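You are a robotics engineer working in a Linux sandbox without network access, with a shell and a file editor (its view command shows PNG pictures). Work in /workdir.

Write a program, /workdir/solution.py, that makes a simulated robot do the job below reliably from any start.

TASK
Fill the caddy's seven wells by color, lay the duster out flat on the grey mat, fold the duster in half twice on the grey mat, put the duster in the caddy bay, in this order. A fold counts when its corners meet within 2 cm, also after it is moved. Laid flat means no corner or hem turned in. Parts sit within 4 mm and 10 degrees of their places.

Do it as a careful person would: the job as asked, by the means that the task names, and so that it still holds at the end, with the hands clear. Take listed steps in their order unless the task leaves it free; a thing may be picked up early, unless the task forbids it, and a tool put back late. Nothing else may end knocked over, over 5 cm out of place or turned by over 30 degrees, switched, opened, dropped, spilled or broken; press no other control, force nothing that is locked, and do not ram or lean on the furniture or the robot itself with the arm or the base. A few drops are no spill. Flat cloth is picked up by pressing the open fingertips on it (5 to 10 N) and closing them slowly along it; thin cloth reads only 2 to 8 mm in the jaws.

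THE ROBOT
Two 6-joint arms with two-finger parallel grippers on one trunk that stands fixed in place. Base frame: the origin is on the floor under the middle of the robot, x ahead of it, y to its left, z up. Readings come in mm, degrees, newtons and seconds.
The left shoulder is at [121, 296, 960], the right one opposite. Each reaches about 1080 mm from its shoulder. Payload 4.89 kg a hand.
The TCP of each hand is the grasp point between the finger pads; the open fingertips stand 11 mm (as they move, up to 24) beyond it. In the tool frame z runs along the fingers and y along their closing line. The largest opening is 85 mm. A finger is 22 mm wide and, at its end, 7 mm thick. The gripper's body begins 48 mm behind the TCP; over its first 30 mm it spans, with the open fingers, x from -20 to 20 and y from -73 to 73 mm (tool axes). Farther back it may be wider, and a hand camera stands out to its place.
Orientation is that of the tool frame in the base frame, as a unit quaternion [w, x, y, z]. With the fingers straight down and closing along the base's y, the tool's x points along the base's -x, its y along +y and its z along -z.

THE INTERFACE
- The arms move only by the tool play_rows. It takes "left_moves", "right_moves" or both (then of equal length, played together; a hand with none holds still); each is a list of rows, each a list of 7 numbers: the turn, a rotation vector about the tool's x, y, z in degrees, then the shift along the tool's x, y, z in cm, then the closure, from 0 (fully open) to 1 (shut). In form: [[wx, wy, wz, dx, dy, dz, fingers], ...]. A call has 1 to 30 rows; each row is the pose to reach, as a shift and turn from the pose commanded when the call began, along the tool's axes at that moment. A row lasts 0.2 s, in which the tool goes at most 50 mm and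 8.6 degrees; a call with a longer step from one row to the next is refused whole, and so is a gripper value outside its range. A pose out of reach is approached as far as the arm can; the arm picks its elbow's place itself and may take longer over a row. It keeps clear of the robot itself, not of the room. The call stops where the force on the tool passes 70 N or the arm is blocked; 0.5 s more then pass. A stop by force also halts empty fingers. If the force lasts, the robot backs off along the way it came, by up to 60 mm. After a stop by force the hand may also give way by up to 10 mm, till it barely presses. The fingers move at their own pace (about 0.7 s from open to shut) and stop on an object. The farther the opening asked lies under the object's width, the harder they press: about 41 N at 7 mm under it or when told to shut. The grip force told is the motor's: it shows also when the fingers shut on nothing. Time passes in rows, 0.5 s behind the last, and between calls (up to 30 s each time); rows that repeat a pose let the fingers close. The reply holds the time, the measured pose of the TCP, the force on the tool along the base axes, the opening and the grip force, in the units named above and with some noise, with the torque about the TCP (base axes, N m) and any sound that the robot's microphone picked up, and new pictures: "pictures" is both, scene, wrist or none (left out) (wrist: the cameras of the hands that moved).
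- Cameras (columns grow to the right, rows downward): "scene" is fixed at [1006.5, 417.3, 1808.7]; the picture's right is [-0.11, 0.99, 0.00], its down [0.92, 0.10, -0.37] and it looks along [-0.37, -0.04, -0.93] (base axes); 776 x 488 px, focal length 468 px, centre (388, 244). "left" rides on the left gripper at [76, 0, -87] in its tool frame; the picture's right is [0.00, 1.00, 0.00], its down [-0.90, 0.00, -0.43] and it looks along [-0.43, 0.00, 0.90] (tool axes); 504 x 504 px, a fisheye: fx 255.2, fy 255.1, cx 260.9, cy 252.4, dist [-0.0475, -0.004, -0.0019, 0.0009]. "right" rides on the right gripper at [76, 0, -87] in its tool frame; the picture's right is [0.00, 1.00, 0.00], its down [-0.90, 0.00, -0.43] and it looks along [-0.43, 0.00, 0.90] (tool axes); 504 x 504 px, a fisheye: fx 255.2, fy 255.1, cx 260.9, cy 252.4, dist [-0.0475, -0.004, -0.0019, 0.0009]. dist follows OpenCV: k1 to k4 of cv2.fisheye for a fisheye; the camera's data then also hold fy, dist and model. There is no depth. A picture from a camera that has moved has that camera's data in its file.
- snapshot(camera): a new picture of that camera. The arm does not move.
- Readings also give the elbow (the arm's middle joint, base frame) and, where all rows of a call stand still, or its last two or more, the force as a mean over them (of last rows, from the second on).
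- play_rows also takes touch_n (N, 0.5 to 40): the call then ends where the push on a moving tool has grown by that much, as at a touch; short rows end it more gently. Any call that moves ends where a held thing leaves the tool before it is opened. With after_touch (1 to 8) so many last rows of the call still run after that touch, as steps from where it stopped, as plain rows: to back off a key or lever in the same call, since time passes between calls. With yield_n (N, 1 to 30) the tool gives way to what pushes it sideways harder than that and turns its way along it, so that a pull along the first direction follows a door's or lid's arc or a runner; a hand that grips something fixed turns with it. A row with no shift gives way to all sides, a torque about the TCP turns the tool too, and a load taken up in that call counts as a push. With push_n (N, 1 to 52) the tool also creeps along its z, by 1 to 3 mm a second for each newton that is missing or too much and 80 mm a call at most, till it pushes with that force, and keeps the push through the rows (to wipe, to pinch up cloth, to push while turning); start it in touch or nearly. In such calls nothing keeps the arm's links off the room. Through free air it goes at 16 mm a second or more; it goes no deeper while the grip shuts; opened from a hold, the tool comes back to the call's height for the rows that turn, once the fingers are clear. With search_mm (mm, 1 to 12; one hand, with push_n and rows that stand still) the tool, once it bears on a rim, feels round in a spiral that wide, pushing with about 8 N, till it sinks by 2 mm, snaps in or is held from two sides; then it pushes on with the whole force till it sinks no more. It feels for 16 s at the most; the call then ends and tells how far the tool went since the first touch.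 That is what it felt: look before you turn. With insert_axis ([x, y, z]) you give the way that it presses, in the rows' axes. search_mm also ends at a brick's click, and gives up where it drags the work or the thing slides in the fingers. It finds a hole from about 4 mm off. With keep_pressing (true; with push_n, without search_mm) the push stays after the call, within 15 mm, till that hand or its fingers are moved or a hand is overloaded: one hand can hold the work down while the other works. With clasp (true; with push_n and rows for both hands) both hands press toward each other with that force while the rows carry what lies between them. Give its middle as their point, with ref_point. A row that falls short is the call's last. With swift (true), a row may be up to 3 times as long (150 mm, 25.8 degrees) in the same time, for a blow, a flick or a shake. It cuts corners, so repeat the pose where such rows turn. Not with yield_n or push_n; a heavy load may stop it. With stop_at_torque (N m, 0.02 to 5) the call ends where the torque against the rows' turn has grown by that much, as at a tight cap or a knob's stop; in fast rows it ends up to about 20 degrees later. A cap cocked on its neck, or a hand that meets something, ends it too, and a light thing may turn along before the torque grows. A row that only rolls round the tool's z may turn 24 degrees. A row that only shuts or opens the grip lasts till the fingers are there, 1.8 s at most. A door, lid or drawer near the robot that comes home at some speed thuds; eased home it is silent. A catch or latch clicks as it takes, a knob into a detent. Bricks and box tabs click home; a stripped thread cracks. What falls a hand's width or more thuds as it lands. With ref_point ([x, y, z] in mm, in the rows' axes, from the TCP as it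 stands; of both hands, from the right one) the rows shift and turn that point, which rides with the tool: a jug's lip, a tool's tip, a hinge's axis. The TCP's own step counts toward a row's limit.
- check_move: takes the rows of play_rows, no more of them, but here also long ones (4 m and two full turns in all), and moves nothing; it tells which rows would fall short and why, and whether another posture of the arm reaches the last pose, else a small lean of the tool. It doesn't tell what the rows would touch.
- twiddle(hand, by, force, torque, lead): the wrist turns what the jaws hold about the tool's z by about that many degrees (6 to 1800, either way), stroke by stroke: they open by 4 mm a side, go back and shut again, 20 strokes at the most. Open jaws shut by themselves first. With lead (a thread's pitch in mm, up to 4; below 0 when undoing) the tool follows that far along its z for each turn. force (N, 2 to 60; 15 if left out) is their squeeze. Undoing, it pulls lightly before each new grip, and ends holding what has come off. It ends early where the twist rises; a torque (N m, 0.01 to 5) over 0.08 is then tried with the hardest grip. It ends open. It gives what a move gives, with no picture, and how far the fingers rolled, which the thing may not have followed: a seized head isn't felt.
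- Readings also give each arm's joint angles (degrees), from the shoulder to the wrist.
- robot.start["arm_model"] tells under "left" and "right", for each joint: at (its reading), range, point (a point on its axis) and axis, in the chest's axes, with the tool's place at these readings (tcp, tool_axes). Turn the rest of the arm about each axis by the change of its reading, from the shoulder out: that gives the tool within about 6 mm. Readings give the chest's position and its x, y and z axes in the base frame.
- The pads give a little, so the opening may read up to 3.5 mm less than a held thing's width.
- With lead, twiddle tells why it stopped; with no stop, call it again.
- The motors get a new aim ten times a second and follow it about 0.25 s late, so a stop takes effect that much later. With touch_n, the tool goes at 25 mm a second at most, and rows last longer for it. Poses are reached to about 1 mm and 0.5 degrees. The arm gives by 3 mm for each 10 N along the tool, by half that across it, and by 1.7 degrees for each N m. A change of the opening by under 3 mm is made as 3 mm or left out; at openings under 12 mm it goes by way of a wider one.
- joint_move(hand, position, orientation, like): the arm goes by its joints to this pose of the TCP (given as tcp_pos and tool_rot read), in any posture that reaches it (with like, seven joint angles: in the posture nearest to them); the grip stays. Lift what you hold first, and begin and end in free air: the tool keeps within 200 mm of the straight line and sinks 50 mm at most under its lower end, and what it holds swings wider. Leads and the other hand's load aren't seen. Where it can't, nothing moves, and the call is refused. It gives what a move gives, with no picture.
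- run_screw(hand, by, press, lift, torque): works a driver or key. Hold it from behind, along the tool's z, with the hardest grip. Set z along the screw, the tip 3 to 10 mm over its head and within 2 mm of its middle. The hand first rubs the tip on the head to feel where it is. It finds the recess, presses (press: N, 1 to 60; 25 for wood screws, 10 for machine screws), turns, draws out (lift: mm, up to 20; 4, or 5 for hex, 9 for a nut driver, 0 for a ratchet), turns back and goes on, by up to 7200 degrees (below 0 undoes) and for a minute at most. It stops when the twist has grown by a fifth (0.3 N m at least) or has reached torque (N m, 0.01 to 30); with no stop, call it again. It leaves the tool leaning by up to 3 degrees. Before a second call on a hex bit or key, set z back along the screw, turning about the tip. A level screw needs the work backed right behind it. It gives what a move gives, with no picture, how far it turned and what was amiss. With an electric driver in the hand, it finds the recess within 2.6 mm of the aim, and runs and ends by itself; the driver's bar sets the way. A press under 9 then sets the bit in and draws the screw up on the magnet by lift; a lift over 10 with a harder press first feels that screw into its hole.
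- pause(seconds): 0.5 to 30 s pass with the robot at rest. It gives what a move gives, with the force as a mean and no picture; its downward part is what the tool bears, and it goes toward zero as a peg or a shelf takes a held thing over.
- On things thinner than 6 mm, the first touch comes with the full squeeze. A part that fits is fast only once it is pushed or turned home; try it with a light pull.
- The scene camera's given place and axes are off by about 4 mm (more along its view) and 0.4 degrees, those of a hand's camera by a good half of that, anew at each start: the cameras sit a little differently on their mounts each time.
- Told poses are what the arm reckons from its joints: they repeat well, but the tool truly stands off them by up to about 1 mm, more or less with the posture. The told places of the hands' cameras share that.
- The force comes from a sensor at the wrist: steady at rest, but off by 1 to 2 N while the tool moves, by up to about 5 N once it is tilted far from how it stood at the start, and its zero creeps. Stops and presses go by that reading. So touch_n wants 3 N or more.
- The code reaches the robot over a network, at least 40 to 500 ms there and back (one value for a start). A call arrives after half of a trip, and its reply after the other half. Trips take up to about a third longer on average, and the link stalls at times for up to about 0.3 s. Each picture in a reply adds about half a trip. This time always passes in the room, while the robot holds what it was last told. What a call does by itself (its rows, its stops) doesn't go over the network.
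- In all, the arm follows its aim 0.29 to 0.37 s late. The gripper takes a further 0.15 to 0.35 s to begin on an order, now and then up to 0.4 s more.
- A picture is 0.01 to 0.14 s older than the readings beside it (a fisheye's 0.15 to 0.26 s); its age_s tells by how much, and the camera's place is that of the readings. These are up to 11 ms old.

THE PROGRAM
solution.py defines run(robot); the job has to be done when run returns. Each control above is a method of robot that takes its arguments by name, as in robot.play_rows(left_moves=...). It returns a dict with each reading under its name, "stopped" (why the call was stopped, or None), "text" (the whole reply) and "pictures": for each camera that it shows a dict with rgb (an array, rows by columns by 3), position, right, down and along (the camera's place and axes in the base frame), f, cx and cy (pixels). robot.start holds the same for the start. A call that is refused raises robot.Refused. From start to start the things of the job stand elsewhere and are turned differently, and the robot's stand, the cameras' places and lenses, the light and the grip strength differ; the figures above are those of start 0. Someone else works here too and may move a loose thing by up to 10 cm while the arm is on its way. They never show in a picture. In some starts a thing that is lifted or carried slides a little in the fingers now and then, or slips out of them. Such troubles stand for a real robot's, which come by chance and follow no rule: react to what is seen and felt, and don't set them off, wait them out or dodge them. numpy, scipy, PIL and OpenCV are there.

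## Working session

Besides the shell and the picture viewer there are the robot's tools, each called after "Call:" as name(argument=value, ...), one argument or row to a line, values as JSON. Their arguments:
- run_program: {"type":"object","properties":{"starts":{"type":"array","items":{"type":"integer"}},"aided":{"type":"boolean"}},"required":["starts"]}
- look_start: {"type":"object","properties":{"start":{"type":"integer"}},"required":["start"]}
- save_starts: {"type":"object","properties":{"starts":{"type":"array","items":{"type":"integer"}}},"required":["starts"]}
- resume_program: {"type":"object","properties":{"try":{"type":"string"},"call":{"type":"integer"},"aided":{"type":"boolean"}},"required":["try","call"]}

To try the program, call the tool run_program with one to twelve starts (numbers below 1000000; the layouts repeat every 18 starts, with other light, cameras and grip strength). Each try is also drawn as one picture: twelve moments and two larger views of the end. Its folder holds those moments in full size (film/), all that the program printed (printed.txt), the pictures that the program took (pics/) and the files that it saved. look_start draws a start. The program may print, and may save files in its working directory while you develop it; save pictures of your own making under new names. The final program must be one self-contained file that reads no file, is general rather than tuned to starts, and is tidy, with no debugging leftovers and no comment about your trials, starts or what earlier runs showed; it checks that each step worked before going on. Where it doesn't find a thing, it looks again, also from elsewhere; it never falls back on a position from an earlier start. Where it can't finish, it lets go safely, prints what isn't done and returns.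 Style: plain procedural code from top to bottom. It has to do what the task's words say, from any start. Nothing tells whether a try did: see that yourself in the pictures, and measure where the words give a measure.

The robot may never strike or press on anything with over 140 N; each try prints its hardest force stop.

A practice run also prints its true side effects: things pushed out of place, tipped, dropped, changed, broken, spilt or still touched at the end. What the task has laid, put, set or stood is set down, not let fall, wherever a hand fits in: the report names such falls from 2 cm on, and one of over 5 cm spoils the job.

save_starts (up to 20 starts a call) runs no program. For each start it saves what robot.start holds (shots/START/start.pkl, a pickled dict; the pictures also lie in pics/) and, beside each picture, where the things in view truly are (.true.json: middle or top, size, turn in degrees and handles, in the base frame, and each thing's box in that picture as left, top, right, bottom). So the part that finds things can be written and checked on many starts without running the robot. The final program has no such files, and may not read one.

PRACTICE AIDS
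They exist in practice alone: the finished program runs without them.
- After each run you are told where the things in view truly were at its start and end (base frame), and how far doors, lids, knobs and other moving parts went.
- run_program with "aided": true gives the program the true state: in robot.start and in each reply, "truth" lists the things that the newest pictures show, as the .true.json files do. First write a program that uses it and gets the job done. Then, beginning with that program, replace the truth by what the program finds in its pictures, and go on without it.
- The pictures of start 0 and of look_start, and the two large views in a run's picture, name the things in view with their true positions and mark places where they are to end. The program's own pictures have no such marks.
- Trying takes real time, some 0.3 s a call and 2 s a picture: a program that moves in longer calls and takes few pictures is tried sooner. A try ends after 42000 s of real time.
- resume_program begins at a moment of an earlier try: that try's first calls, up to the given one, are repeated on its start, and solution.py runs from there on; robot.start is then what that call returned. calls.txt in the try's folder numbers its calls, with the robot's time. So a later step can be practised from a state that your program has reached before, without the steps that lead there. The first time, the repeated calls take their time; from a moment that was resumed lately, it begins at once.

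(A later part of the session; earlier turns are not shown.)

```bash
cd /workdir/dev; sed -n 420,814p cloth.py
```

```text
def lay_frame():
    """The bearing from the left hand to the right at which both reach well, and the place for the flat duster."""
    return (-80.0, np.array([14.0, -30.0])) if S['oblique'] else (0.0, np.array([0.0, -42.0]))


def plan_lay(grips, side, span, reach, height):
    """Tracks that hang the duster between the hands, stretch it to `span` and lay it down on the mat to one side,
    with the hands ending `reach` beyond the mat's middle; and the way that it is drawn."""
    yaw, centre = lay_frame()
    ahead = heading(yaw + 90.0 * side)
    end = centre + reach * ahead
    route = swung(grips, height, end - (height - 20.0) * ahead, yaw)
    stops = (height - 20.0, height), (height - 45.0, height - 50.0), (80.0, 80.0), (10.0, 25.0), (0.0, 12.0)
    route += [(end - back * ahead, z, route[-1][2], span) for back, z in stops]
    return all(room_to_pinch(xy) for xy, _ in grips.values()) and plan_ways(bar_ways(grips, route)), ahead


def hang_and_lay(tracks, held, opening):
    """Pinches two corners, hangs the duster taut between them and lays it down; tells whether it is still held."""
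    if not (pinch_corners(tracks, held, opening) and follow(tracks, 1, 6)):
        return False
    together(({hand: reaching(hand, *track[6])[:2] for hand, track in tracks.items()}, 8), touch_n=6.0)
    log('  taut', dist(fingertips('left'), fingertips('right')).round(), width('left'), width('right')) #DBG
    return has_cloth(HANDS) and follow(tracks, 7)


def open_out(ring):
    """Opens a bunched duster. Hung from any point, its lowest one is a corner; hung from that, the opposite corner is lowest.
    Stretched between those two, it falls into a triangle, whose short sides are hems."""
    ahead, toward = heading(-15.0), heading(-15.0) / 100.0
    for _ in range(3):
        drag_by_corner(tip_grips(ring, toward), np.array([255.0, -130.0]), ahead, [(360.0, 250.0), (380.0, 425.0), (365.0, 370.0)])
        ring, toward = survey(), -ahead / 10.0
        log('# rope', round(np.ptp(ring @ ahead))) #DBG
        if np.ptp(ring @ ahead) > 335.0:
            break
    for ends in itertools.product(tip_grips(ring, -ahead / 10.0)[:4], tip_grips(ring, ahead / 10.0)[:4]):
        held, grips = ({hand: end[k] for hand, end in zip(HANDS, ends)} for k in (0, 1))
        tracks, _ = plan_lay(grips, -1, 375.0, 85.0, 240.0)
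        if tracks:
            log('# stretch') #DBG
            hang_and_lay(tracks, held, 45.0)
            let_go(HANDS, 45.0)
            break
    ring = survey()
    lay_by_hem(ring, likely_corners(ring))


def lay_hem_down(tracks, ahead):
    """Lets the held hem go, tips it forward and irons it out at both corners."""
    ends, S['ironed'] = {hand: fingertips(hand)[:2] for hand in HANDS}, ahead
    together(({hand: (pose(hand)[0] + at(18.0 * ahead, -5.0), None, 40.0) for hand in HANDS}, 5),
             (shifted(HANDS, at(28.0 * ahead, -5.0)), 3), (shifted(HANDS, at(28.0 * ahead, 35.0)), 2))
    rotation = {hand: reaching(hand, at(ends[hand] + 20.0 * ahead, MAT_TOP), tracks[hand][-1][1])[1] for hand in HANDS}
    for back in (55.0, 25.0):
        iron({hand: (ends[hand] - back * ahead, ahead, rotation[hand]) for hand in HANDS})
    rise_clear(HANDS)
    for hand in HANDS:
        park(hand, 35.0 * (S['oblique'] and hand == 'left'))


def hem_flaw(ring, a, b):
    """How unlike one whole hem the outline is between two corners. A short one must have a notch, where a pleat ends."""
    chord, hem = ring[b[1]] - ring[a[1]], stretch(ring, a[1], b[1])
    slack, aside = SIDE - np.linalg.norm(chord), cross(hem - hem[0], unit(chord))
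    hull = cv2.convexHull(np.float32([*hem, hem.mean(0) + 200.0 * heading(bearing(chord) + 90.0)]))
    notch = max(cv2.pointPolygonTest(hull, tuple(point), True) for point in hem[::3])
    return a[0] + b[0] + max(slack / np.interp(notch, [4.0, 9.0], [20.0, 100.0]), -slack / 4.0 - 2.0) + aside.max() / 20.0 + 9.0 * (slack > 175.0)


def hem_grip(corner, along, other):
    """Place and closing direction of a pinch across the hem that leaves a corner by `along`.
    It is farther along at a narrow corner, and at one that is off the bench."""
    inward = heading(bearing(along) + 90.0 * np.sign(cross(along, other)))
    narrow = np.clip((other @ along - 0.35) / 0.35, 0.0, 1.0)
    spots = corner + np.arange(16.0 + 30.0 * narrow, 70.0, 4.0)[:, None] * along + (V['inside'] - (V['inside'] - 21.0) * narrow) * inward
    return next(filter(room_to_pinch, spots), spots[0]), bearing(inward)


def lay_by_hem(ring, corners, worst=14.0):
    """Hangs the duster from the two likeliest ends of a hem and lays it on the mat; False if no such hem is in reach.
    Where it can be, it is flipped: drawn over itself, so that the held hem comes to lie on top and can be ironed out."""
    hems = [(hem_flaw(ring, a, b), a, b) for a, b in itertools.permutations(corners, 2)]
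    unflipped = 2.5 if share(ring) < 0.75 else worst
    choices = [(flaw + unflipped * (not flipped), a, b, flipped) for flaw, a, b in hems if flaw < worst for flipped in (True, False)]
    for _, a, b, flipped in sorted(choices, key=lambda choice: choice[0]):
        order = 1 if (ring[b[1]] - ring[a[1]]) @ heading(lay_frame()[0]) > 0.0 else -1
        ends = dict(zip(HANDS, [(ring[a[1]], a[2], a[3]), (ring[b[1]], b[3], b[2])][::order]))
        tracks, ahead = plan_lay({hand: hem_grip(*end) for hand, end in ends.items()}, order if flipped else -order, SIDE - 36.0, SIDE / 2 - 55.0, 290.0)
        if tracks:
            log('lay', round(_, 1), ring[a[1]].round(), ring[b[1]].round(), ahead.round(), flipped) #DBG
            if hang_and_lay(tracks, {hand: (corner, unit(along + other)) for hand, (corner, along, other) in ends.items()}, V['hem']) and flipped:
                lay_hem_down(tracks, ahead)
            else:
                let_go(HANDS, 45.0)
            return True
    return False


def unfold(ring):
    """Hangs a folded duster from the loose end of its top layer, which lets the other layers fall away; False if that is out of reach."""
    creased = np.array([3.0, 3.0 * (share(ring) < 0.4)])
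    return lay_by_hem(ring, [(creased @ (ring[k] > ring.mean(0)), k, *hems) for _, k, *hems in likely_corners(ring)])


def on_mat(ring):
    return bool((abs(ring) < MAT_HALF + 3.0).all())


def corner_lack(ring):
    """The corners that an outline's sides make, and how far it stays from each."""
    quad = four_corners(ring)
    return quad, np.array([dist(ring, corner).min() for corner in quad])


def iron_corners(ring, slack):
    """Irons outward over each corner that is turned in; False if there is none in reach."""
    quad, lacks = corner_lack(ring)
    ironed = False
    for corner, lack in zip(quad[lacks > slack], lacks[lacks > slack]):
        outward = unit(corner - quad.mean(0))
        held, length = corner - (2.0 * lack + 32.0) * outward, min(2.0 * lack + 40.0, 85.0)
        for hand in sorted(HANDS, key=lambda hand: abs(dist(shoulder(hand), held) - 650.0)):
            tracks = plan_ways({hand: [(at(held + along * outward, MAT_TOP), bearing(outward)) for along in (7.0, length / 2)]})
            if tracks and hover(tracks, 14.0):
                log('#i%d' % lack) #DBG
                iron({hand: (held, outward, max((reaching(hand, *stop) for stop in tracks[hand]), key=lambda found: found[2])[1])}, length)
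                rise_clear([hand])
                park(hand)
                ironed = True
                break
    return ironed


def lies_flat(ring, slack):
    if share(ring) < 0.88:
        return False
    quad, lack = corner_lack(ring)
    sides = side_lengths(ring)
    dent = max(cv2.pointPolygonTest(np.float32(quad), tuple(point), True) for point in ring[::5])
    log('flat?', round(share(ring), 3), sides.round(), np.round(lack, 1), round(dent, 1)) #DBG
    return share(ring) > 0.985 - slack / 250.0 and max(SIDE - 8.0 - sides.min(), lack.max(), dent - 2.0) < slack and on_mat(ring)


def lay_flat(folded):
    """Drags, hangs and irons the duster till it lies flat on the mat; tells its outline.
    The longer it gets no flatter, the more freely the corners are chosen; once it is nearly flat, the worst ones are taken."""
    chance, widest, stalls, slack, touched_up = np.random.default_rng(int(S['now']['clock'])), 0.0, 0, 10.0, False
    S['ironed'] = np.zeros(2)
    while S['now']['clock'] < V['until']:
        ring = survey()
        if lies_flat(ring, slack):
            ring = measured(ring, MAT_TOP + 2.0)
            if ring is not None and corner_lack(ring)[1].max() < slack + 1.0 and plan_fold(crease_line(ring)):
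                return ring
            ring = survey()
        touched_up = not touched_up and share(ring) > 0.92 and on_mat(ring) and iron_corners(ring, slack - 1.0)
        if touched_up:
            continue
        slack = min(slack + 0.6 * (share(ring) > 0.92), 14.0)
        stalls = 0 if share(ring) > widest + 0.03 else stalls + 1
        widest = max(widest, share(ring))
        corners = [((flaw if share(ring) < 0.92 else max(3.0 - flaw, 0.0)) + min(stalls, 2) * chance.random(), *rest) for flaw, *rest in likely_corners(ring)]
        if cv2.pointPolygonTest(np.float32(ring), tuple(on_caddy(BAY)), True) > 20.0:
            lift_from_bay(ring)
        elif ring[:, 0].mean() > MAT_HALF[0]:
            drag_onto_mat(ring)
        elif folded and share(ring) < 0.6 and unfold(ring):
            folded = False
        elif share(ring) < (0.7 if stalls % 4 == 3 else 0.33) or not lay_by_hem(ring, corners, 14.0 if share(ring) > 0.42 else 7.0):
            open_out(ring)
            widest, folded = 0.0, False
    raise Trouble('the duster does not lie flat')


# ---------------------------------------------------------------- the first fold

def midline(ring, yaw):
    """The middles of the two opposite sides of an outline that lie along `yaw`, in that order."""
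    quad = four_corners(ring)
    middles = (quad + np.roll(quad, -1, 0)) / 2
    k = np.argmin(middles @ heading(yaw))
    return middles[k], middles[k - 2]


def measured(ring, z):
    """The duster's outline after a close look along its midline; None where that doesn't agree with `ring`.
    Along the line of sight the place of `ring` is the truer one."""
    near, far = midline(ring, 90.0)
    close = duster_outline(view_over((near + far) / 2, bearing(far - near), 1100.0), z)
    if close is None or abs(share(close) - share(ring)) > 0.08:
        return None
    off = ((near + far) - np.sum(midline(close, 90.0), 0)) / 2
    log('close', round(share(close), 3), side_lengths(close).round(1), four_corners(close).round().astype(int).tolist(), 'off', off.round(1)) #DBG
    return close + (off @ unit(far - near)) * unit(far - near) if np.linalg.norm(off) < 12.0 else None


def crease_line(ring):
    """The ends of the cloth's own midline. Ironing leaves a low ridge, so the ironed half looks narrower than it is."""
    near, far = midline(ring, 90.0)
    across = heading(bearing(far - near) - 90.0)
    slack = SIDE - 1.0 - 2.0 * np.mean([dist(end, (near + far) / 2) for end in midline(ring, bearing(across))])
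    return np.array([near, far]) + np.clip(slack / 2, 0.0, 5.0) * round(S['ironed'] @ across) * across


def plan_fold(line):
    """Tracks that lift the duster by this line, trail its halves to the right and lay it down with one end over the bench's edge."""
    along, end = unit(line[1] - line[0]), np.array([188.0 if S['oblique'] else 110.0, EDGE - OVERHANG + dist(*line) / 2])
    stops = (265.0, 30.0, 124.0), (150.0, 30.0, 106.0), (105.0, 0.0, 93.0), (20.0, 0.0, 22.0), (0.0, 0.0, 12.0)
    for inside, far in itertools.product((25.0, 40.0, 55.0), sorted(HANDS, key=lambda hand: hand != S['lead'])):
        grips = {hand: (line[1] - inside * along if hand == far else line[0] + inside * along, bearing(along) + 90.0) for hand in HANDS}
        route = swung(grips, 165.0, end + [-270.0, 30.0], -90.0 if far == 'left' else 90.0)
        route += [(end + [-back, inward], z, *route[-1][2:]) for back, inward, z in stops]
        tracks = plan_ways(bar_ways(grips, route))
        if tracks:
            log('  plan', inside, far) #DBG
            return tracks
    return None


def fold_once(ring):
    """Doubles the flat duster by hanging it from its midline."""
    line = crease_line(ring)
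    log('fold 1', *line, 'mid', *midline(ring, 90.0), 'ironed', S['ironed'].round(1)); dbg_cloth('flat') #DBG
    tracks = plan_fold(line)
    for hand in HANDS:
        park(hand)
    if hover(tracks, V['ridge']):
        press({hand: (track[0][0], reaching(hand, *track[0])[1]) for hand, track in tracks.items()}, V['ridge'])
        if gather(HANDS):
            follow(tracks, 1)
        let_go(HANDS)


def lies_folded(ring, long_side, slack):
    """Whether an outline is that of the duster folded with its layers on one another: a layer that is off sticks out."""
    if abs(share(ring) * 2.0 * SIDE / long_side - 1.0) > 0.2:
        return False
    quad, lack = corner_lack(ring)
    excess = np.sort(side_lengths(ring)) - [SIDE / 2, SIDE / 2, long_side, long_side]
    dent = max(abs(cv2.pointPolygonTest(np.float32(quad), tuple(point), True)) for point in ring[::5])
    log('folded?', round(share(ring), 3), excess.round(1), lack.round(1), round(dent, 1)); dbg_save(long_side, ring) #DBG
    return max(excess.max() - 4.0, -excess.min() - 8.0, lack.max(), dent + 2.0) < slack


# ---------------------------------------------------------------- the second fold

def face_rot(hand, tilt):
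    """Fingers slanting down toward the bench, one above the other; wrist and camera keep away from the other hand."""
    return turn([1.0, 0.0, 0.0], tilt) @ tool_rot(0.0 if hand == 'left' else 180.0, 7.0)


def jaw_pose(tip, R, opening=0.0):
    """TCP, rotation and opening with the end of the lower finger's pad at `tip`."""
    return np.asarray(tip, float) + opening / 2 * np.sign(R[1, 1]) * R[:, 1] - finger_length(opening) * R[:, 2], R, opening


def face_leg(xs, ys, z, tilt):
    """A leg that brings the shut fingertips of both hands to these places, slanting as much more as the reach asks for."""
    stops = {}
    for hand, x, y in zip(HANDS, xs, np.broadcast_to(ys, 2)):
        slants = [jaw_pose([x, y, MAT_TOP + z], face_rot(hand, slant)) for slant in np.arange(tilt, 61.0, 3.0)]
        stops[hand] = next((stop for stop in slants if margin(hand, *stop[:2]) > 6.0), slants[-1])
    return stops, 1


def edge_poses(xs, out, z, opening):
    """Poses with the lower fingertips at these places along the bench's edge, so far out from it and so high over it."""
    return {hand: jaw_pose([x, EDGE - out, TABLE + z], face_rot(hand, 50.0 if S['oblique'] else 60.0), opening) for hand, x in zip(HANDS, xs)}


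def take_overhang(xs):
    """Brings a finger of each hand up under the cloth that juts over the bench's edge and closes the other one on it."""
    stop = lambda *place: edge_poses(xs, *place)
    together((stop(35.0, -36.0, 85.0), 2))
    for out in (2.8, 5.5):
        together((stop(out, -36.0, 85.0), 4), ({}, 1))
        if together((stop(out, -12.0, 85.0), 8), touch_n=6.0):
            together((stop(out, 5.0, 85.0), 3), ({}, 1), *[(stop(3.5, 5.0, w), 1) for w in np.linspace(76.0, 0.0, 10)], ({}, 3))
            log('# faces', [width(hand) for hand in HANDS], out) #DBG
            return all(1.2 < width(hand) < 5.5 for hand in HANDS)
    together((stop(35.0, -36.0, 85.0), 2), (stop(35.0, 20.0, 85.0), 2))
    return False


def slip_out():
    """Lifts the upper fingers off the cloth and draws the lower ones out from under it."""
    held = {hand: (fingertips(hand), pose(hand)[1]) for hand in HANDS}
    stop = lambda back, up: {hand: jaw_pose(tip + [0.0, -back, up], R, 16.0) for hand, (tip, R) in held.items()}
    together((stop(0.0, 0.0), 3), ({}, 2), (stop(24.0, 3.0), 5), (stop(50.0, 80.0), 2))


def trailing_corner(pic, x, outward):
    """The near corner, on the side toward `outward`, of the cloth that trails from the hands."""
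    end = hem_at(pic, np.array([x, -193.0]), heading(-90.0), 45.0)
    side = hem_at(pic, end + 15.0 * outward + [0.0, 18.0], outward, 35.0)
    return np.array([side[0], hem_at(pic, np.array([side[0], end[1]]) - 14.0 * outward, heading(-90.0), 15.0)[1]])


def fold_again(ring):
    """Takes the doubled duster by its jutting end, wipes it over the bench's edge onto the mat and brings that end back onto the other.
    False where the trailing end, now seen from below, shows a layer that is short."""
    band = ring[abs(ring[:, 1] - EDGE - 8.0) < 8.0]
    if len(band) < 20 or abs(np.ptp(band[:, 0]) - SIDE / 2) > 25.0:
        return False
    sides = np.array([band[:, 0].min(), band[:, 0].max()])
    xs = sides + [16.0, -16.0]
    overhangs = 1.25 * (EDGE - np.array([ring[abs(ring[:, 0] - x) < 10.0, 1].min() for x in xs]))
    log('# over', overhangs.round()) #DBG
    park(S['lead'])
    if not (abs(overhangs - 20.0).max() < 11.0 and arrive(edge_poses(xs, 35.0, 70.0, 85.0))):
        return False
    short = 0.0
    if take_overhang(xs):
        dbg_cloth('gripped', 'left') #DBG
        aside = min(0.0, MAT_HALF[0] - 18.0 - sides[1])
        way = [(EDGE - 30.0, 290.0, 15.0), (EDGE - 42.0, 290.0, 15.0), (EDGE - 38.0, 170.0, 15.0), (EDGE - 38.0, 170.0, 15.0), (-180.0, 100.0, 15.0), (-50.0, 100.0, 21.0), (32.0, 108.0, 27.0)]
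        together(face_leg(xs, EDGE - 5.0, 40.0, 45.0), *[face_leg(xs + aside, *stop) for stop in way], ({}, 2), speed=140.0)
        together(face_leg(xs + aside, -108.0, 80.0, 15.0), ({}, 3), speed=100.0)
        pics = [snap(hand) for hand in HANDS]
        corners = np.array([trailing_corner(pic, x, heading(yaw)) for pic, x, yaw in zip(pics, xs + aside, (180.0, 0.0))])
        short = hem_inside(pics[0], corners[0], heading(90.0), heading(0.0), MAT_TOP + 3.0)
        log('# short', short) #DBG
        log('  trailing', corners.round(1).tolist()); dbg_cloth('back') #DBG
        xs, ys = xs + np.mean(corners[:, 0] - sides) - 5.0, corners[:, 1] + 15.5
        together(face_leg(xs, ys + 15.0, 25.0, 40.0), face_leg(xs, ys, 11.0, 45.0), ({}, 2), speed=80.0)
    slip_out()
    return short < 16.0


# ---------------------------------------------------------------- stowing


def scoop(hand, fold, outward, R):
    """Holds the folded duster down with one fingertip near its fold, while the other slides on the mat and turns the fold up against it.
    Tells whether the fingers hold just the four layers; where they don't, the next try takes a wider or a narrower flap."""
    def stop(opening, z):
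        Q = turn(np.cross(UP, at(outward, 0.0)), np.degrees(4.0 / (max(opening, 12.0) + 7.0))) @ R
        return tip_pose(at(fold - flap * outward, z), Q, opening) + opening / 2 * np.sign(Q[:2, 1] @ outward) * Q[:, 1], Q, opening

    flap = S['flaps'][-1]
    span, push = flap + 17.0, 17.0
    travel(hand, *stop(span, MAT_TOP + 70.0))
    expected, fold = fold, hem_at(look(hand), fold, outward)
    log('# fold seen', round((fold - expected) @ outward, 1), flap) #DBG
    if dist(fold, expected) > 10.0:
        return False
    move(hand, stop(span, MAT_TOP + 26.0), (*stop(span, MAT_TOP + 9.0), 3))
    move(hand, (None, None, None, 8), push_n=push)
    z = pose(hand)[0][2] - stop(span, 0.0)[0][2]
    move(hand, *[stop(opening, z) for opening in np.arange(span - 3.5, 11.0, -3.5)], stop(0.0, z), (None, None, None, 4), push_n=push)
    taken = width(hand)
    move(hand, (pose(hand)[0] + 9.0 * UP, None, None, 2), (None, None, None, 2))
    log('  scooped %s>%s' % (taken, width(hand))); dbg_cloth('scooped', hand) #DBG
    S['flaps'].append(flap + 3.5 * np.sign(5.0 - taken))
    return width(hand) > 2.2 and taken < (5.6 if len(S['flaps']) < 4 else 8.5)


def stow(ring):
    """Takes the folded duster by the middle of its last fold and draws it over the wall into the bay."""
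    hand, (loose, fold) = S['lead'], midline(ring, 90.0)
    closing, yaw = bearing(fold - loose), (S['caddy'][1] + 45.0) % 90.0 - 45.0
    outward = heading(closing)
    pin = fold - PIN * outward
    lift = (0.0, 0.0), (-5.0, 45.0), (20.0, 120.0), (50.0, 165.0)
    lay = (-300.0, 160.0), (-170.0, 96.0), (-10.0, 96.0), (46.0, 50.0), (58.0, 22.0), (56.0, 12.0)
    way = [(at(pin - back * outward, MAT_TOP + z), closing) for back, z in lift]
    way += [(at(on_caddy(BAY) + step * heading(yaw), WELL_FLOOR + z), yaw) for step, z in lay]
    tracks = plan_ways({hand: way}) if room_to_pinch(fold) else None
    log('stow', bool(tracks)); dbg_cloth('packet') #DBG
    if tracks:
        if scoop(hand, fold, outward, reaching(hand, *tracks[hand][0])[1]):
            follow(tracks, 1, 4, speed=100.0)
            dbg_cloth('hanging', hand) #DBG
            follow(tracks, 4, speed=100.0)
        let_go([hand], 24.0 if has_cloth([hand]) and over_caddy(fingertips(hand)[:2]) else PIN + 10.0)


def corners_apart(ring):
    """How far the hems of the stowed duster are seen to end from its outermost loose corner."""
    quad = four_corners(ring)
    k = np.argmax(quad @ heading(135.0))
    hems = np.array([unit(quad[k - 3] - quad[k]), unit(quad[k - 1] - quad[k])])
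    pic = view_over(quad[k] + 15.0 * hems.sum(0), 90.0, CLOSE_LOOK)
    corner = quad[k]
    offsets = [hem_inside(pic, corner, *pair, WELL_FLOOR + 5.0) for pair in (hems, hems[::-1])]
    log('# apart', offsets) #DBG
    return np.hypot(*offsets)


def in_bay():
    """The duster's outline if it lies inside the bay, else None."""
    ring = duster_outline(view_over(on_caddy(BAY), 90.0, 965.0), WELL_FLOOR + 6.0)
    if ring is not None: log('# bay', side_lengths(ring).round(), ((ring - on_caddy(BAY)) @ axes(S['caddy'][1]).T).min(0), ((ring - on_caddy(BAY)) @ axes(S['caddy'][1]).T).max(0)) #DBG
    return ring if ring is not None and abs((ring - on_caddy(BAY)) @ axes(S['caddy'][1]).T).max() < BAY_HALF + 10.0 else None
```

Call:
run_program(
  starts=[198,199,200,201,202,203,204,205,206,207,208,209],
  aided=true,
)

```text
start 198: the program ran to its end; ended at 737 s after 245 calls; force stops 0; side effects: none; picture: runs/154_start198/film.png
truly, at the start (base frame, mm): paint pot middle [902.0, 544.0, 746.0], turned -174.0 degrees; paint pot middle [1018.0, 430.0, 746.0], turned 88.0 degrees; paint pot middle [834.0, 450.0, 746.0], turned -53.0 degrees; wax stick middle [976.0, 555.0, 745.0], turned -111.0 degrees; wax stick middle [899.0, 426.0, 745.0], turned 79.0 degrees; wax stick middle [957.0, 597.0, 745.0], turned 116.0 degrees; wax stick middle [907.0, 341.0, 745.0], turned 9.0 degrees; duster middle [750.0, 270.0, 736.0], its own corners [[678.0, 295.0, 721.0], [650.0, 208.0, 721.0], [849.0, 327.0, 722.0], [785.0, 398.0, 722.0]], 35% lying open; grey mat top [582.0, 547.0, 722.0], turned -45.0 degrees; caddy bay top [862.0, 108.0, 726.0], turned -45.0 degrees; work shorts middle [310.0, 776.0, 746.0], its own corners (two of the hem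, then the upper outer ends) [[384.0, 811.0, 721.0], [265.0, 680.0, 721.0], [314.0, 787.0, 741.0], [342.0, 773.0, 748.0]], the middle of its top edge [389.0, 798.0, 744.0], 21% lying open
truly, at the end (base frame, mm): paint pot middle [902.0, 544.0, 746.0], turned -174.0 degrees; paint pot middle [1018.0, 430.0, 746.0], turned 88.0 degrees; paint pot middle [834.0, 450.0, 746.0], turned -53.0 degrees; wax stick middle [976.0, 555.0, 745.0], turned -111.0 degrees; wax stick middle [899.0, 426.0, 745.0], turned 79.0 degrees; wax stick middle [957.0, 597.0, 745.0], turned 116.0 degrees; wax stick middle [907.0, 341.0, 745.0], turned 9.0 degrees; duster middle [535.0, 431.0, 733.0], its own corners [[583.0, 370.0, 724.0], [394.0, 550.0, 751.0], [487.0, 340.0, 723.0], [663.0, 422.0, 730.0]], 38% lying open; grey mat top [582.0, 547.0, 722.0], turned -45.0 degrees; caddy bay top [862.0, 108.0, 726.0], turned -45.0 degrees; folded work shorts middle [71.0, 1007.0, 744.0], turned -44.0 degrees; folded work shorts middle [63.0, 1006.0, 728.0], turned -46.0 degrees; work shorts middle [310.0, 776.0, 746.0], its own corners (two of the hem, then the upper outer ends) [[384.0, 811.0, 721.0], [265.0, 680.0, 721.0], [314.0, 787.0, 741.0], [342.0, 773.0, 748.0]], the middle of its top edge [389.0, 798.0, 744.0], 21% lying open
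Not done: the duster does not lie flat

start 199: the program ran to its end; ended at 709 s after 287 calls; force stops 0; side effects: none; picture: runs/154_start199/film.png
truly, at the start (base frame, mm): paint pot middle [1037.0, -258.0, 746.0], turned 143.0 degrees; paint pot middle [923.0, -332.0, 746.0], turned -59.0 degrees; paint pot middle [851.0, -309.0, 746.0], turned 107.0 degrees; wax stick middle [900.0, -214.0, 745.0], turned -147.0 degrees; wax stick middle [949.0, -225.0, 745.0], turned -159.0 degrees; wax stick middle [1001.0, -323.0, 745.0], turned 23.0 degrees; wax stick middle [954.0, -394.0, 745.0], turned -109.0 degrees; duster middle [661.0, -273.0, 737.0], its own corners [[632.0, -238.0, 721.0], [553.0, -273.0, 721.0], [792.0, -291.0, 721.0], [759.0, -190.0, 722.0]], 32% lying open; grey mat top [798.0, 25.0, 722.0], turned -90.0 degrees; caddy bay top [686.0, -483.0, 726.0], turned -90.0 degrees; touch-up caddy middle [748.0, -483.0, 738.0], turned -90.0 degrees
truly, at the end (base frame, mm): paint pot middle [1037.0, -258.0, 746.0], turned 143.0 degrees; paint pot middle [923.0, -332.0, 746.0], turned -59.0 degrees; paint pot middle [851.0, -309.0, 746.0], turned 107.0 degrees; wax stick middle [900.0, -214.0, 745.0], turned -147.0 degrees; wax stick middle [949.0, -225.0, 745.0], turned -159.0 degrees; wax stick middle [1001.0, -323.0, 745.0], turned 23.0 degrees; wax stick middle [954.0, -394.0, 745.0], turned -109.0 degrees; duster middle [779.0, 25.0, 724.0], its own corners [[901.0, 167.0, 730.0], [896.0, -123.0, 723.0], [638.0, -114.0, 727.0], [645.0, 159.0, 724.0]], 86% lying open; grey mat top [798.0, 25.0, 722.0], turned -90.0 degrees; caddy bay top [686.0, -483.0, 726.0], turned -90.0 degrees; touch-up caddy middle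 [748.0, -483.0, 738.0], turned -90.0 degrees
Not done: the duster does not lie flat

start 200: the program ran to its end; ended at 721 s after 293 calls; force stops 0; side effects: none; picture: runs/154_start200/film.png
truly, at the start (base frame, mm): paint pot middle [976.0, 505.0, 746.0], turned -54.0 degrees; paint pot middle [882.0, 413.0, 746.0], turned -129.0 degrees; paint pot middle [1037.0, 422.0, 746.0], turned 6.0 degrees; wax stick middle [801.0, 396.0, 745.0], turned -110.0 degrees; wax stick middle [822.0, 462.0, 745.0], turned 156.0 degrees; wax stick middle [890.0, 506.0, 745.0], turned -163.0 degrees; wax stick middle [864.0, 334.0, 745.0], turned 61.0 degrees; duster middle [702.0, 249.0, 734.0], its own corners [[645.0, 282.0, 721.0], [618.0, 176.0, 721.0], [809.0, 311.0, 722.0], [704.0, 382.0, 722.0]], 36% lying open; grey mat top [582.0, 547.0, 722.0], turned -45.0 degrees; caddy bay top [862.0, 108.0, 726.0], turned -45.0 degrees
truly, at the end (base frame, mm): paint pot middle [976.0, 505.0, 746.0], turned -54.0 degrees; paint pot middle [882.0, 413.0, 746.0], turned -129.0 degrees; paint pot middle [1037.0, 422.0, 746.0], turned 6.0 degrees; wax stick middle [801.0, 396.0, 745.0], turned -110.0 degrees; wax stick middle [822.0, 462.0, 745.0], turned 156.0 degrees; wax stick middle [890.0, 506.0, 745.0], turned -163.0 degrees; wax stick middle [864.0, 334.0, 745.0], turned 61.0 degrees; duster middle [573.0, 499.0, 724.0], its own corners [[584.0, 304.0, 725.0], [375.0, 465.0, 728.0], [554.0, 701.0, 725.0], [769.0, 530.0, 723.0]], 92% lying open; grey mat top [582.0, 547.0, 722.0], turned -45.0 degrees; caddy bay top [862.0, 108.0, 726.0], turned -45.0 degrees; folded work shorts middle [71.0, 1007.0, 744.0], turned -44.0 degrees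; folded work shorts middle [63.0, 1006.0, 728.0], turned -46.0 degrees; work shorts middle [310.0, 776.0, 746.0], its own corners (two of the hem, then the upper outer ends) [[384.0, 811.0, 721.0], [265.0, 680.0, 721.0], [314.0, 787.0, 741.0], [342.0, 773.0, 748.0]], the middle of its top edge [389.0, 798.0, 744.0], 21% lying open
Not done: the duster does not lie flat

start 201: the program ran to its end; ended at 710 s after 300 calls; force stops 0; side effects: none; picture: runs/154_start201/film.png
truly, at the start (base frame, mm): paint pot middle [931.0, -249.0, 746.0], turned -151.0 degrees; paint pot middle [926.0, -325.0, 746.0], turned 73.0 degrees; paint pot middle [1018.0, -252.0, 746.0], turned 13.0 degrees; wax stick middle [869.0, -263.0, 745.0], turned -116.0 degrees; wax stick middle [827.0, -264.0, 745.0], turned -18.0 degrees; wax stick middle [1026.0, -364.0, 745.0], turned 45.0 degrees; wax stick middle [830.0, -346.0, 745.0], turned -105.0 degrees; duster middle [654.0, -272.0, 735.0], its own corners [[638.0, -208.0, 721.0], [557.0, -256.0, 721.0], [773.0, -309.0, 721.0], [727.0, -180.0, 722.0]], 32% lying open; grey mat top [798.0, 25.0, 722.0], turned -90.0 degrees; caddy bay top [686.0, -483.0, 726.0], turned -90.0 degrees; touch-up caddy middle [748.0, -483.0, 738.0], turned -90.0 degrees
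truly, at the end (base frame, mm): paint pot middle [931.0, -249.0, 746.0], turned -151.0 degrees; paint pot middle [926.0, -325.0, 746.0], turned 73.0 degrees; paint pot middle [1018.0, -252.0, 746.0], turned 13.0 degrees; wax stick middle [869.0, -263.0, 745.0], turned -116.0 degrees; wax stick middle [827.0, -264.0, 745.0], turned -18.0 degrees; wax stick middle [1026.0, -364.0, 745.0], turned 45.0 degrees; wax stick middle [830.0, -346.0, 745.0], turned -105.0 degrees; duster middle [730.0, 81.0, 724.0], its own corners [[880.0, -59.0, 726.0], [594.0, -41.0, 723.0], [584.0, 221.0, 723.0], [861.0, 235.0, 731.0]], 94% lying open; grey mat top [798.0, 25.0, 722.0], turned -90.0 degrees; caddy bay top [686.0, -483.0, 726.0], turned -90.0 degrees; touch-up caddy middle [748.0, -483.0, 738.0], turned -90.0 degrees
Not done: the duster does not lie flat

start 202: the program ran to its end; ended at 890 s after 338 calls; force stops 0; side effects: none; picture: runs/154_start202/film.png
truly, at the start (base frame, mm): paint pot middle [943.0, 476.0, 746.0], turned 171.0 degrees; paint pot middle [767.0, 414.0, 746.0], turned -110.0 degrees; paint pot middle [876.0, 512.0, 746.0], turned -42.0 degrees; wax stick middle [897.0, 418.0, 745.0], turned -79.0 degrees; wax stick middle [1024.0, 444.0, 745.0], turned -57.0 degrees; wax stick middle [818.0, 451.0, 745.0], turned 143.0 degrees; wax stick middle [993.0, 343.0, 745.0], turned 149.0 degrees; duster middle [702.0, 254.0, 734.0], its own corners [[618.0, 275.0, 721.0], [609.0, 188.0, 721.0], [796.0, 315.0, 721.0], [699.0, 380.0, 728.0]], 37% lying open; grey mat top [582.0, 547.0, 722.0], turned -45.0 degrees; caddy bay top [862.0, 108.0, 726.0], turned -45.0 degrees; work shorts middle [310.0, 776.0, 746.0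], its own corners (two of the hem, then the upper outer ends) [[384.0, 811.0, 721.0], [265.0, 680.0, 721.0], [314.0, 787.0, 741.0], [342.0, 773.0, 748.0]], the middle of its top edge [389.0, 798.0, 744.0], 21% lying open
truly, at the end (base frame, mm): paint pot middle [943.0, 476.0, 746.0], turned 171.0 degrees; paint pot middle [767.0, 414.0, 746.0], turned -110.0 degrees; paint pot middle [876.0, 512.0, 746.0], turned -42.0 degrees; wax stick middle [897.0, 418.0, 745.0], turned -79.0 degrees; wax stick middle [1024.0, 444.0, 745.0], turned -57.0 degrees; wax stick middle [818.0, 451.0, 745.0], turned 143.0 degrees; wax stick middle [993.0, 343.0, 745.0], turned 149.0 degrees; duster middle [866.0, 108.0, 730.0], its own corners [[863.0, 203.0, 729.0], [871.0, 206.0, 728.0], [877.0, 207.0, 727.0], [864.0, 209.0, 736.0]], 26% lying open; grey mat top [582.0, 547.0, 722.0], turned -45.0 degrees; caddy bay top [862.0, 108.0, 726.0], turned -45.0 degrees; folded work shorts middle [71.0, 1007.0, 744.0], turned -44.0 degrees; folded work shorts middle [63.0, 1006.0, 728.0], turned -46.0 degrees; work shorts middle [310.0, 776.0, 746.0], its own corners (two of the hem, then the upper outer ends) [[384.0, 811.0, 721.0], [265.0, 680.0, 721.0], [314.0, 787.0, 741.0], [342.0, 773.0, 748.0]], the middle of its top edge [389.0, 798.0, 744.0], 21% lying open
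Not done: the duster does not lie flat

start 203: the program ran to its end; ended at 730 s after 280 calls; force stops 0; side effects: none; picture: runs/154_start203/film.png
truly, at the start (base frame, mm): paint pot middle [936.0, 420.0, 746.0], turned 73.0 degrees; paint pot middle [863.0, 345.0, 746.0], turned -86.0 degrees; paint pot middle [847.0, 467.0, 746.0], turned -79.0 degrees; wax stick middle [1041.0, 483.0, 745.0], turned 9.0 degrees; wax stick middle [928.0, 497.0, 745.0], turned 20.0 degrees; wax stick middle [898.0, 585.0, 745.0], turned -138.0 degrees; wax stick middle [793.0, 375.0, 745.0], turned -44.0 degrees; duster middle [707.0, 240.0, 736.0], its own corners [[630.0, 251.0, 721.0], [630.0, 160.0, 721.0], [795.0, 314.0, 721.0], [693.0, 366.0, 722.0]], 36% lying open; grey mat top [582.0, 547.0, 722.0], turned -45.0 degrees; caddy bay top [862.0, 108.0, 726.0], turned -45.0 degrees; work shorts middle [310.0, 776.0, 746.0], its own corners (two of the hem, then the upper outer ends) [[384.0, 811.0, 721.0], [265.0, 680.0, 721.0], [314.0, 787.0, 741.0], [342.0, 773.0, 748.0]], the middle of its top edge [389.0, 798.0, 744.0], 21% lying open
truly, at the end (base frame, mm): paint pot middle [936.0, 420.0, 746.0], turned 73.0 degrees; paint pot middle [863.0, 345.0, 746.0], turned -86.0 degrees; paint pot middle [847.0, 467.0, 746.0], turned -79.0 degrees; wax stick middle [1041.0, 483.0, 745.0], turned 9.0 degrees; wax stick middle [928.0, 497.0, 745.0], turned 20.0 degrees; wax stick middle [898.0, 585.0, 745.0], turned -138.0 degrees; wax stick middle [793.0, 375.0, 745.0], turned -44.0 degrees; duster middle [539.0, 521.0, 724.0], its own corners [[550.0, 328.0, 723.0], [348.0, 493.0, 732.0], [511.0, 729.0, 723.0], [735.0, 547.0, 723.0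]], 93% lying open; grey mat top [582.0, 547.0, 722.0], turned -45.0 degrees; caddy bay top [862.0, 108.0, 726.0], turned -45.0 degrees; folded work shorts middle [71.0, 1007.0, 744.0], turned -44.0 degrees; folded work shorts middle [63.0, 1006.0, 728.0], turned -46.0 degrees; work shorts middle [310.0, 776.0, 746.0], its own corners (two of the hem, then the upper outer ends) [[384.0, 811.0, 721.0], [265.0, 680.0, 721.0], [314.0, 787.0, 741.0], [342.0, 773.0, 748.0]], the middle of its top edge [389.0, 798.0, 744.0], 21% lying open
Not done: the duster does not lie flat

start 204: the program ran to its end; ended at 882 s after 322 calls; force stops 0; side effects: none; picture: runs/154_start204/film.png
truly, at the start (base frame, mm): paint pot middle [918.0, -288.0, 746.0], turned 0.0 degrees; paint pot middle [859.0, -246.0, 746.0], turned -91.0 degrees; paint pot middle [976.0, -399.0, 746.0], turned 124.0 degrees; wax stick middle [851.0, -353.0, 745.0], turned -121.0 degrees; wax stick middle [915.0, -385.0, 745.0], turned 36.0 degrees; wax stick middle [990.0, -343.0, 745.0], turned 77.0 degrees; wax stick middle [832.0, -303.0, 745.0], turned -73.0 degrees; duster middle [671.0, -317.0, 735.0], its own corners [[634.0, -251.0, 721.0], [564.0, -302.0, 721.0], [776.0, -351.0, 721.0], [789.0, -227.0, 722.0]], 37% lying open; grey mat top [798.0, -25.0, 722.0], turned -90.0 degrees; caddy bay top [686.0, -533.0, 726.0], turned -90.0 degrees
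truly, at the end (base frame, mm): paint pot middle [918.0, -288.0, 746.0], turned 0.0 degrees; paint pot middle [859.0, -246.0, 746.0], turned -91.0 degrees; paint pot middle [976.0, -399.0, 746.0], turned 124.0 degrees; wax stick middle [851.0, -353.0, 745.0], turned -121.0 degrees; wax stick middle [915.0, -385.0, 745.0], turned 36.0 degrees; wax stick middle [990.0, -343.0, 745.0], turned 77.0 degrees; wax stick middle [832.0, -303.0, 745.0], turned -73.0 degrees; duster middle [741.0, -46.0, 724.0], its own corners [[731.0, 89.0, 729.0], [605.0, -173.0, 726.0], [854.0, -207.0, 723.0], [899.0, 79.0, 723.0]], 82% lying open; grey mat top [798.0, -25.0, 722.0], turned -90.0 degrees; caddy bay top [686.0, -533.0, 726.0], turned -90.0 degrees
Not done: the duster does not lie flat

start 205: the program ran to its end; ended at 750 s after 289 calls; force stops 0; side effects: none; picture: runs/154_start205/film.png
truly, at the start (base frame, mm): paint pot middle [1065.0, -389.0, 746.0], turned -119.0 degrees; paint pot middle [873.0, -339.0, 746.0], turned -111.0 degrees; paint pot middle [923.0, -250.0, 746.0], turned -110.0 degrees; wax stick middle [970.0, -359.0, 745.0], turned -23.0 degrees; wax stick middle [861.0, -268.0, 745.0], turned -41.0 degrees; wax stick middle [998.0, -273.0, 745.0], turned -60.0 degrees; wax stick middle [943.0, -404.0, 745.0], turned -59.0 degrees; duster middle [674.0, -317.0, 735.0], its own corners [[637.0, -254.0, 721.0], [563.0, -313.0, 721.0], [805.0, -355.0, 721.0], [771.0, -225.0, 726.0]], 34% lying open; grey mat top [798.0, -25.0, 722.0], turned -90.0 degrees; caddy bay top [686.0, -533.0, 726.0], turned -90.0 degrees; work shorts middle [768.0, 330.0, 746.0], its own corners (two of the hem, then the upper outer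 ends) [[845.0, 302.0, 721.0], [668.0, 294.0, 721.0], [779.0, 334.0, 741.0], [789.0, 305.0, 748.0]], the middle of its top edge [840.0, 289.0, 744.0], 21% lying open; touch-up caddy middle [748.0, -533.0, 738.0], turned -90.0 degrees
truly, at the end (base frame, mm): paint pot middle [1065.0, -389.0, 746.0], turned -119.0 degrees; paint pot middle [873.0, -339.0, 746.0], turned -111.0 degrees; paint pot middle [923.0, -250.0, 746.0], turned -110.0 degrees; wax stick middle [970.0, -359.0, 745.0], turned -23.0 degrees; wax stick middle [861.0, -268.0, 745.0], turned -41.0 degrees; wax stick middle [998.0, -273.0, 745.0], turned -60.0 degrees; wax stick middle [943.0, -404.0, 745.0], turned -59.0 degrees; duster middle [697.0, -27.0, 729.0], its own corners [[718.0, -80.0, 726.0], [761.0, -82.0, 737.0], [852.0, 66.0, 723.0], [568.0, 110.0, 729.0]], 58% lying open; grey mat top [798.0, -25.0, 722.0], turned -90.0 degrees; caddy bay top [686.0, -533.0, 726.0], turned -90.0 degrees
Not done: the duster does not lie flat

start 206: the program ran to its end; ended at 716 s after 268 calls; force stops 0; side effects: none; picture: runs/154_start206/film.png
truly, at the start (base frame, mm): paint pot middle [954.0, 484.0, 746.0], turned 107.0 degrees; paint pot middle [877.0, 432.0, 746.0], turned 144.0 degrees; paint pot middle [829.0, 476.0, 746.0], turned -65.0 degrees; wax stick middle [841.0, 364.0, 745.0], turned 125.0 degrees; wax stick middle [800.0, 432.0, 745.0], turned -42.0 degrees; wax stick middle [1023.0, 472.0, 745.0], turned 164.0 degrees; wax stick middle [812.0, 393.0, 745.0], turned -44.0 degrees; duster middle [708.0, 234.0, 736.0], its own corners [[627.0, 238.0, 721.0], [631.0, 159.0, 721.0], [794.0, 302.0, 721.0], [736.0, 354.0, 722.0]], 32% lying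 open; grey mat top [582.0, 547.0, 722.0], turned -45.0 degrees; caddy bay top [862.0, 108.0, 726.0], turned -45.0 degrees; work shorts middle [310.0, 776.0, 746.0], its own corners (two of the hem, then the upper outer ends) [[384.0, 811.0, 721.0], [265.0, 680.0, 721.0], [314.0, 787.0, 741.0], [342.0, 773.0, 748.0]], the middle of its top edge [389.0, 798.0, 744.0], 21% lying open
truly, at the end (base frame, mm): paint pot middle [954.0, 484.0, 746.0], turned 107.0 degrees; paint pot middle [877.0, 432.0, 746.0], turned 144.0 degrees; paint pot middle [829.0, 476.0, 746.0], turned -65.0 degrees; wax stick middle [841.0, 364.0, 745.0], turned 125.0 degrees; wax stick middle [800.0, 432.0, 745.0], turned -42.0 degrees; wax stick middle [1023.0, 472.0, 745.0], turned 164.0 degrees; wax stick middle [812.0, 393.0, 745.0], turned -44.0 degrees; duster middle [479.0, 554.0, 727.0], its own corners [[495.0, 426.0, 723.0], [521.0, 719.0, 723.0], [643.0, 580.0, 724.0], [412.0, 397.0, 724.0]], 51% lying open; grey mat top [582.0, 547.0, 722.0], turned -45.0 degrees; caddy bay top [862.0, 108.0, 726.0], turned -45.0 degrees; folded work shorts middle [71.0, 1007.0, 744.0], turned -44.0 degrees; folded work shorts middle [63.0, 1006.0, 728.0], turned -46.0 degrees; work shorts middle [310.0, 776.0, 746.0], its own corners (two of the hem, then the upper outer ends) [[384.0, 811.0, 721.0], [265.0, 680.0, 721.0], [314.0, 787.0, 741.0], [342.0, 773.0, 748.0]], the middle of its top edge [389.0, 798.0, 744.0], 21% lying open
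Not done: the duster does not lie flat

start 207: the program ran to its end; ended at 719 s after 300 calls; force stops 0; side effects: none; picture: runs/154_start207/film.png
truly, at the start (base frame, mm): paint pot middle [837.0, -380.0, 746.0], turned 84.0 degrees; paint pot middle [1025.0, -562.0, 746.0], turned 155.0 degrees; paint pot middle [904.0, -407.0, 746.0], turned 91.0 degrees; wax stick middle [984.0, -450.0, 745.0], turned -4.0 degrees; wax stick middle [886.0, -360.0, 745.0], turned -100.0 degrees; wax stick middle [1026.0, -389.0, 745.0], turned -118.0 degrees; wax stick middle [878.0, -458.0, 745.0], turned -95.0 degrees; duster middle [693.0, -421.0, 735.0], its own corners [[646.0, -349.0, 721.0], [598.0, -427.0, 720.0], [822.0, -448.0, 721.0], [801.0, -345.0, 722.0]], 34% lying open; grey mat top [798.0, -125.0, 722.0], turned -90.0 degrees; caddy bay top [686.0, -633.0, 726.0], turned -90.0 degrees
truly, at the end (base frame, mm): paint pot middle [837.0, -380.0, 746.0], turned 84.0 degrees; paint pot middle [1025.0, -562.0, 746.0], turned 155.0 degrees; paint pot middle [904.0, -407.0, 746.0], turned 91.0 degrees; wax stick middle [984.0, -450.0, 745.0], turned -4.0 degrees; wax stick middle [886.0, -360.0, 745.0], turned -100.0 degrees; wax stick middle [1026.0, -389.0, 745.0], turned -118.0 degrees; wax stick middle [878.0, -458.0, 745.0], turned -95.0 degrees; duster middle [767.0, -134.0, 723.0], its own corners [[911.0, 15.0, 730.0], [914.0, -275.0, 736.0], [625.0, -283.0, 733.0], [617.0, 7.0, 723.0]], 100% lying open; grey mat top [798.0, -125.0, 722.0], turned -90.0 degrees; caddy bay top [686.0, -633.0, 726.0], turned -90.0 degrees
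Not done: the duster does not lie flat

start 208: the program ran to its end; ended at 886 s after 360 calls; force stops 0; side effects: none; picture: runs/154_start208/film.png
truly, at the start (base frame, mm): paint pot middle [1065.0, -381.0, 746.0], turned 90.0 degrees; paint pot middle [1067.0, -164.0, 746.0], turned -118.0 degrees; paint pot middle [944.0, -281.0, 746.0], turned -90.0 degrees; wax stick middle [845.0, -281.0, 745.0], turned -37.0 degrees; wax stick middle [864.0, -209.0, 745.0], turned -16.0 degrees; wax stick middle [821.0, -357.0, 745.0], turned 4.0 degrees; wax stick middle [968.0, -348.0, 745.0], turned -57.0 degrees; duster middle [652.0, -273.0, 734.0], its own corners [[615.0, -212.0, 721.0], [559.0, -262.0, 720.0], [769.0, -301.0, 721.0], [726.0, -175.0, 721.0]], 34% lying open; grey mat top [798.0, 25.0, 722.0], turned -90.0 degrees; caddy bay top [686.0, -483.0, 726.0], turned -90.0 degrees; touch-up caddy middle [748.0, -483.0, 738.0], turned -90.0 degrees; work shorts middle [768.0, 380.0, 746.0], its own corners (two of the hem, then the upper outer ends) [[845.0, 352.0, 721.0], [668.0, 344.0, 721.0], [779.0, 384.0, 741.0], [789.0, 355.0, 748.0]], the middle of its top edge [840.0, 339.0, 744.0], 21% lying open
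truly, at the end (base frame, mm): paint pot middle [1065.0, -381.0, 746.0], turned 90.0 degrees; paint pot middle [1067.0, -164.0, 746.0], turned -118.0 degrees; paint pot middle [944.0, -281.0, 746.0], turned -90.0 degrees; wax stick middle [845.0, -281.0, 745.0], turned -37.0 degrees; wax stick middle [864.0, -209.0, 745.0], turned -16.0 degrees; wax stick middle [821.0, -357.0, 745.0], turned 4.0 degrees; wax stick middle [968.0, -348.0, 745.0], turned -57.0 degrees; duster middle [657.0, -16.0, 730.0], its own corners [[599.0, 56.0, 723.0], [605.0, 45.0, 724.0], [614.0, 59.0, 735.0], [602.0, 56.0, 723.0]], 20% lying open; grey mat top [798.0, 25.0, 722.0], turned -90.0 degrees; caddy bay top [686.0, -483.0, 726.0], turned -90.0 degrees; touch-up caddy middle [748.0, -483.0, 738.0], turned -90.0 degrees
Not done: the duster does not lie flat

start 209: the program ran to its end; ended at 792 s after 309 calls; force stops 0; side effects: none; picture: runs/154_start209/film.png
truly, at the start (base frame, mm): paint pot middle [878.0, 428.0, 746.0], turned -40.0 degrees; paint pot middle [924.0, 493.0, 746.0], turned 109.0 degrees; paint pot middle [976.0, 416.0, 746.0], turned 28.0 degrees; wax stick middle [830.0, 451.0, 745.0], turned 123.0 degrees; wax stick middle [1029.0, 340.0, 745.0], turned 178.0 degrees; wax stick middle [796.0, 419.0, 745.0], turned 172.0 degrees; wax stick middle [864.0, 327.0, 745.0], turned -44.0 degrees; duster middle [693.0, 249.0, 733.0], its own corners [[626.0, 272.0, 721.0], [609.0, 181.0, 721.0], [793.0, 318.0, 722.0], [709.0, 378.0, 722.0]], 37% lying open; grey mat top [582.0, 547.0, 722.0], turned -45.0 degrees; caddy bay top [862.0, 108.0, 726.0], turned -45.0 degrees
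truly, at the end (base frame, mm): paint pot middle [878.0, 428.0, 746.0], turned -40.0 degrees; paint pot middle [924.0, 493.0, 746.0], turned 109.0 degrees; paint pot middle [976.0, 416.0, 746.0], turned 28.0 degrees; wax stick middle [830.0, 451.0, 745.0], turned 123.0 degrees; wax stick middle [1029.0, 340.0, 745.0], turned 178.0 degrees; wax stick middle [796.0, 419.0, 745.0], turned 172.0 degrees; wax stick middle [864.0, 327.0, 745.0], turned -44.0 degrees; duster middle [575.0, 526.0, 730.0], its own corners [[600.0, 649.0, 723.0], [711.0, 513.0, 723.0], [642.0, 547.0, 734.0], [447.0, 487.0, 749.0]], 40% lying open; grey mat top [582.0, 547.0, 722.0], turned -45.0 degrees; caddy bay top [862.0, 108.0, 726.0], turned -45.0 degrees; folded work shorts middle [71.0, 1007.0, 744.0], turned -44.0 degrees; folded work shorts middle [63.0, 1006.0, 728.0], turned -46.0 degrees; work shorts middle [310.0, 776.0, 746.0], its own corners (two of the hem, then the upper outer ends) [[384.0, 811.0, 721.0], [265.0, 680.0, 721.0], [314.0, 787.0, 741.0], [342.0, 773.0, 748.0]], the middle of its top edge [389.0, 798.0, 744.0], 21% lying open
Not done: the duster does not lie flat
```

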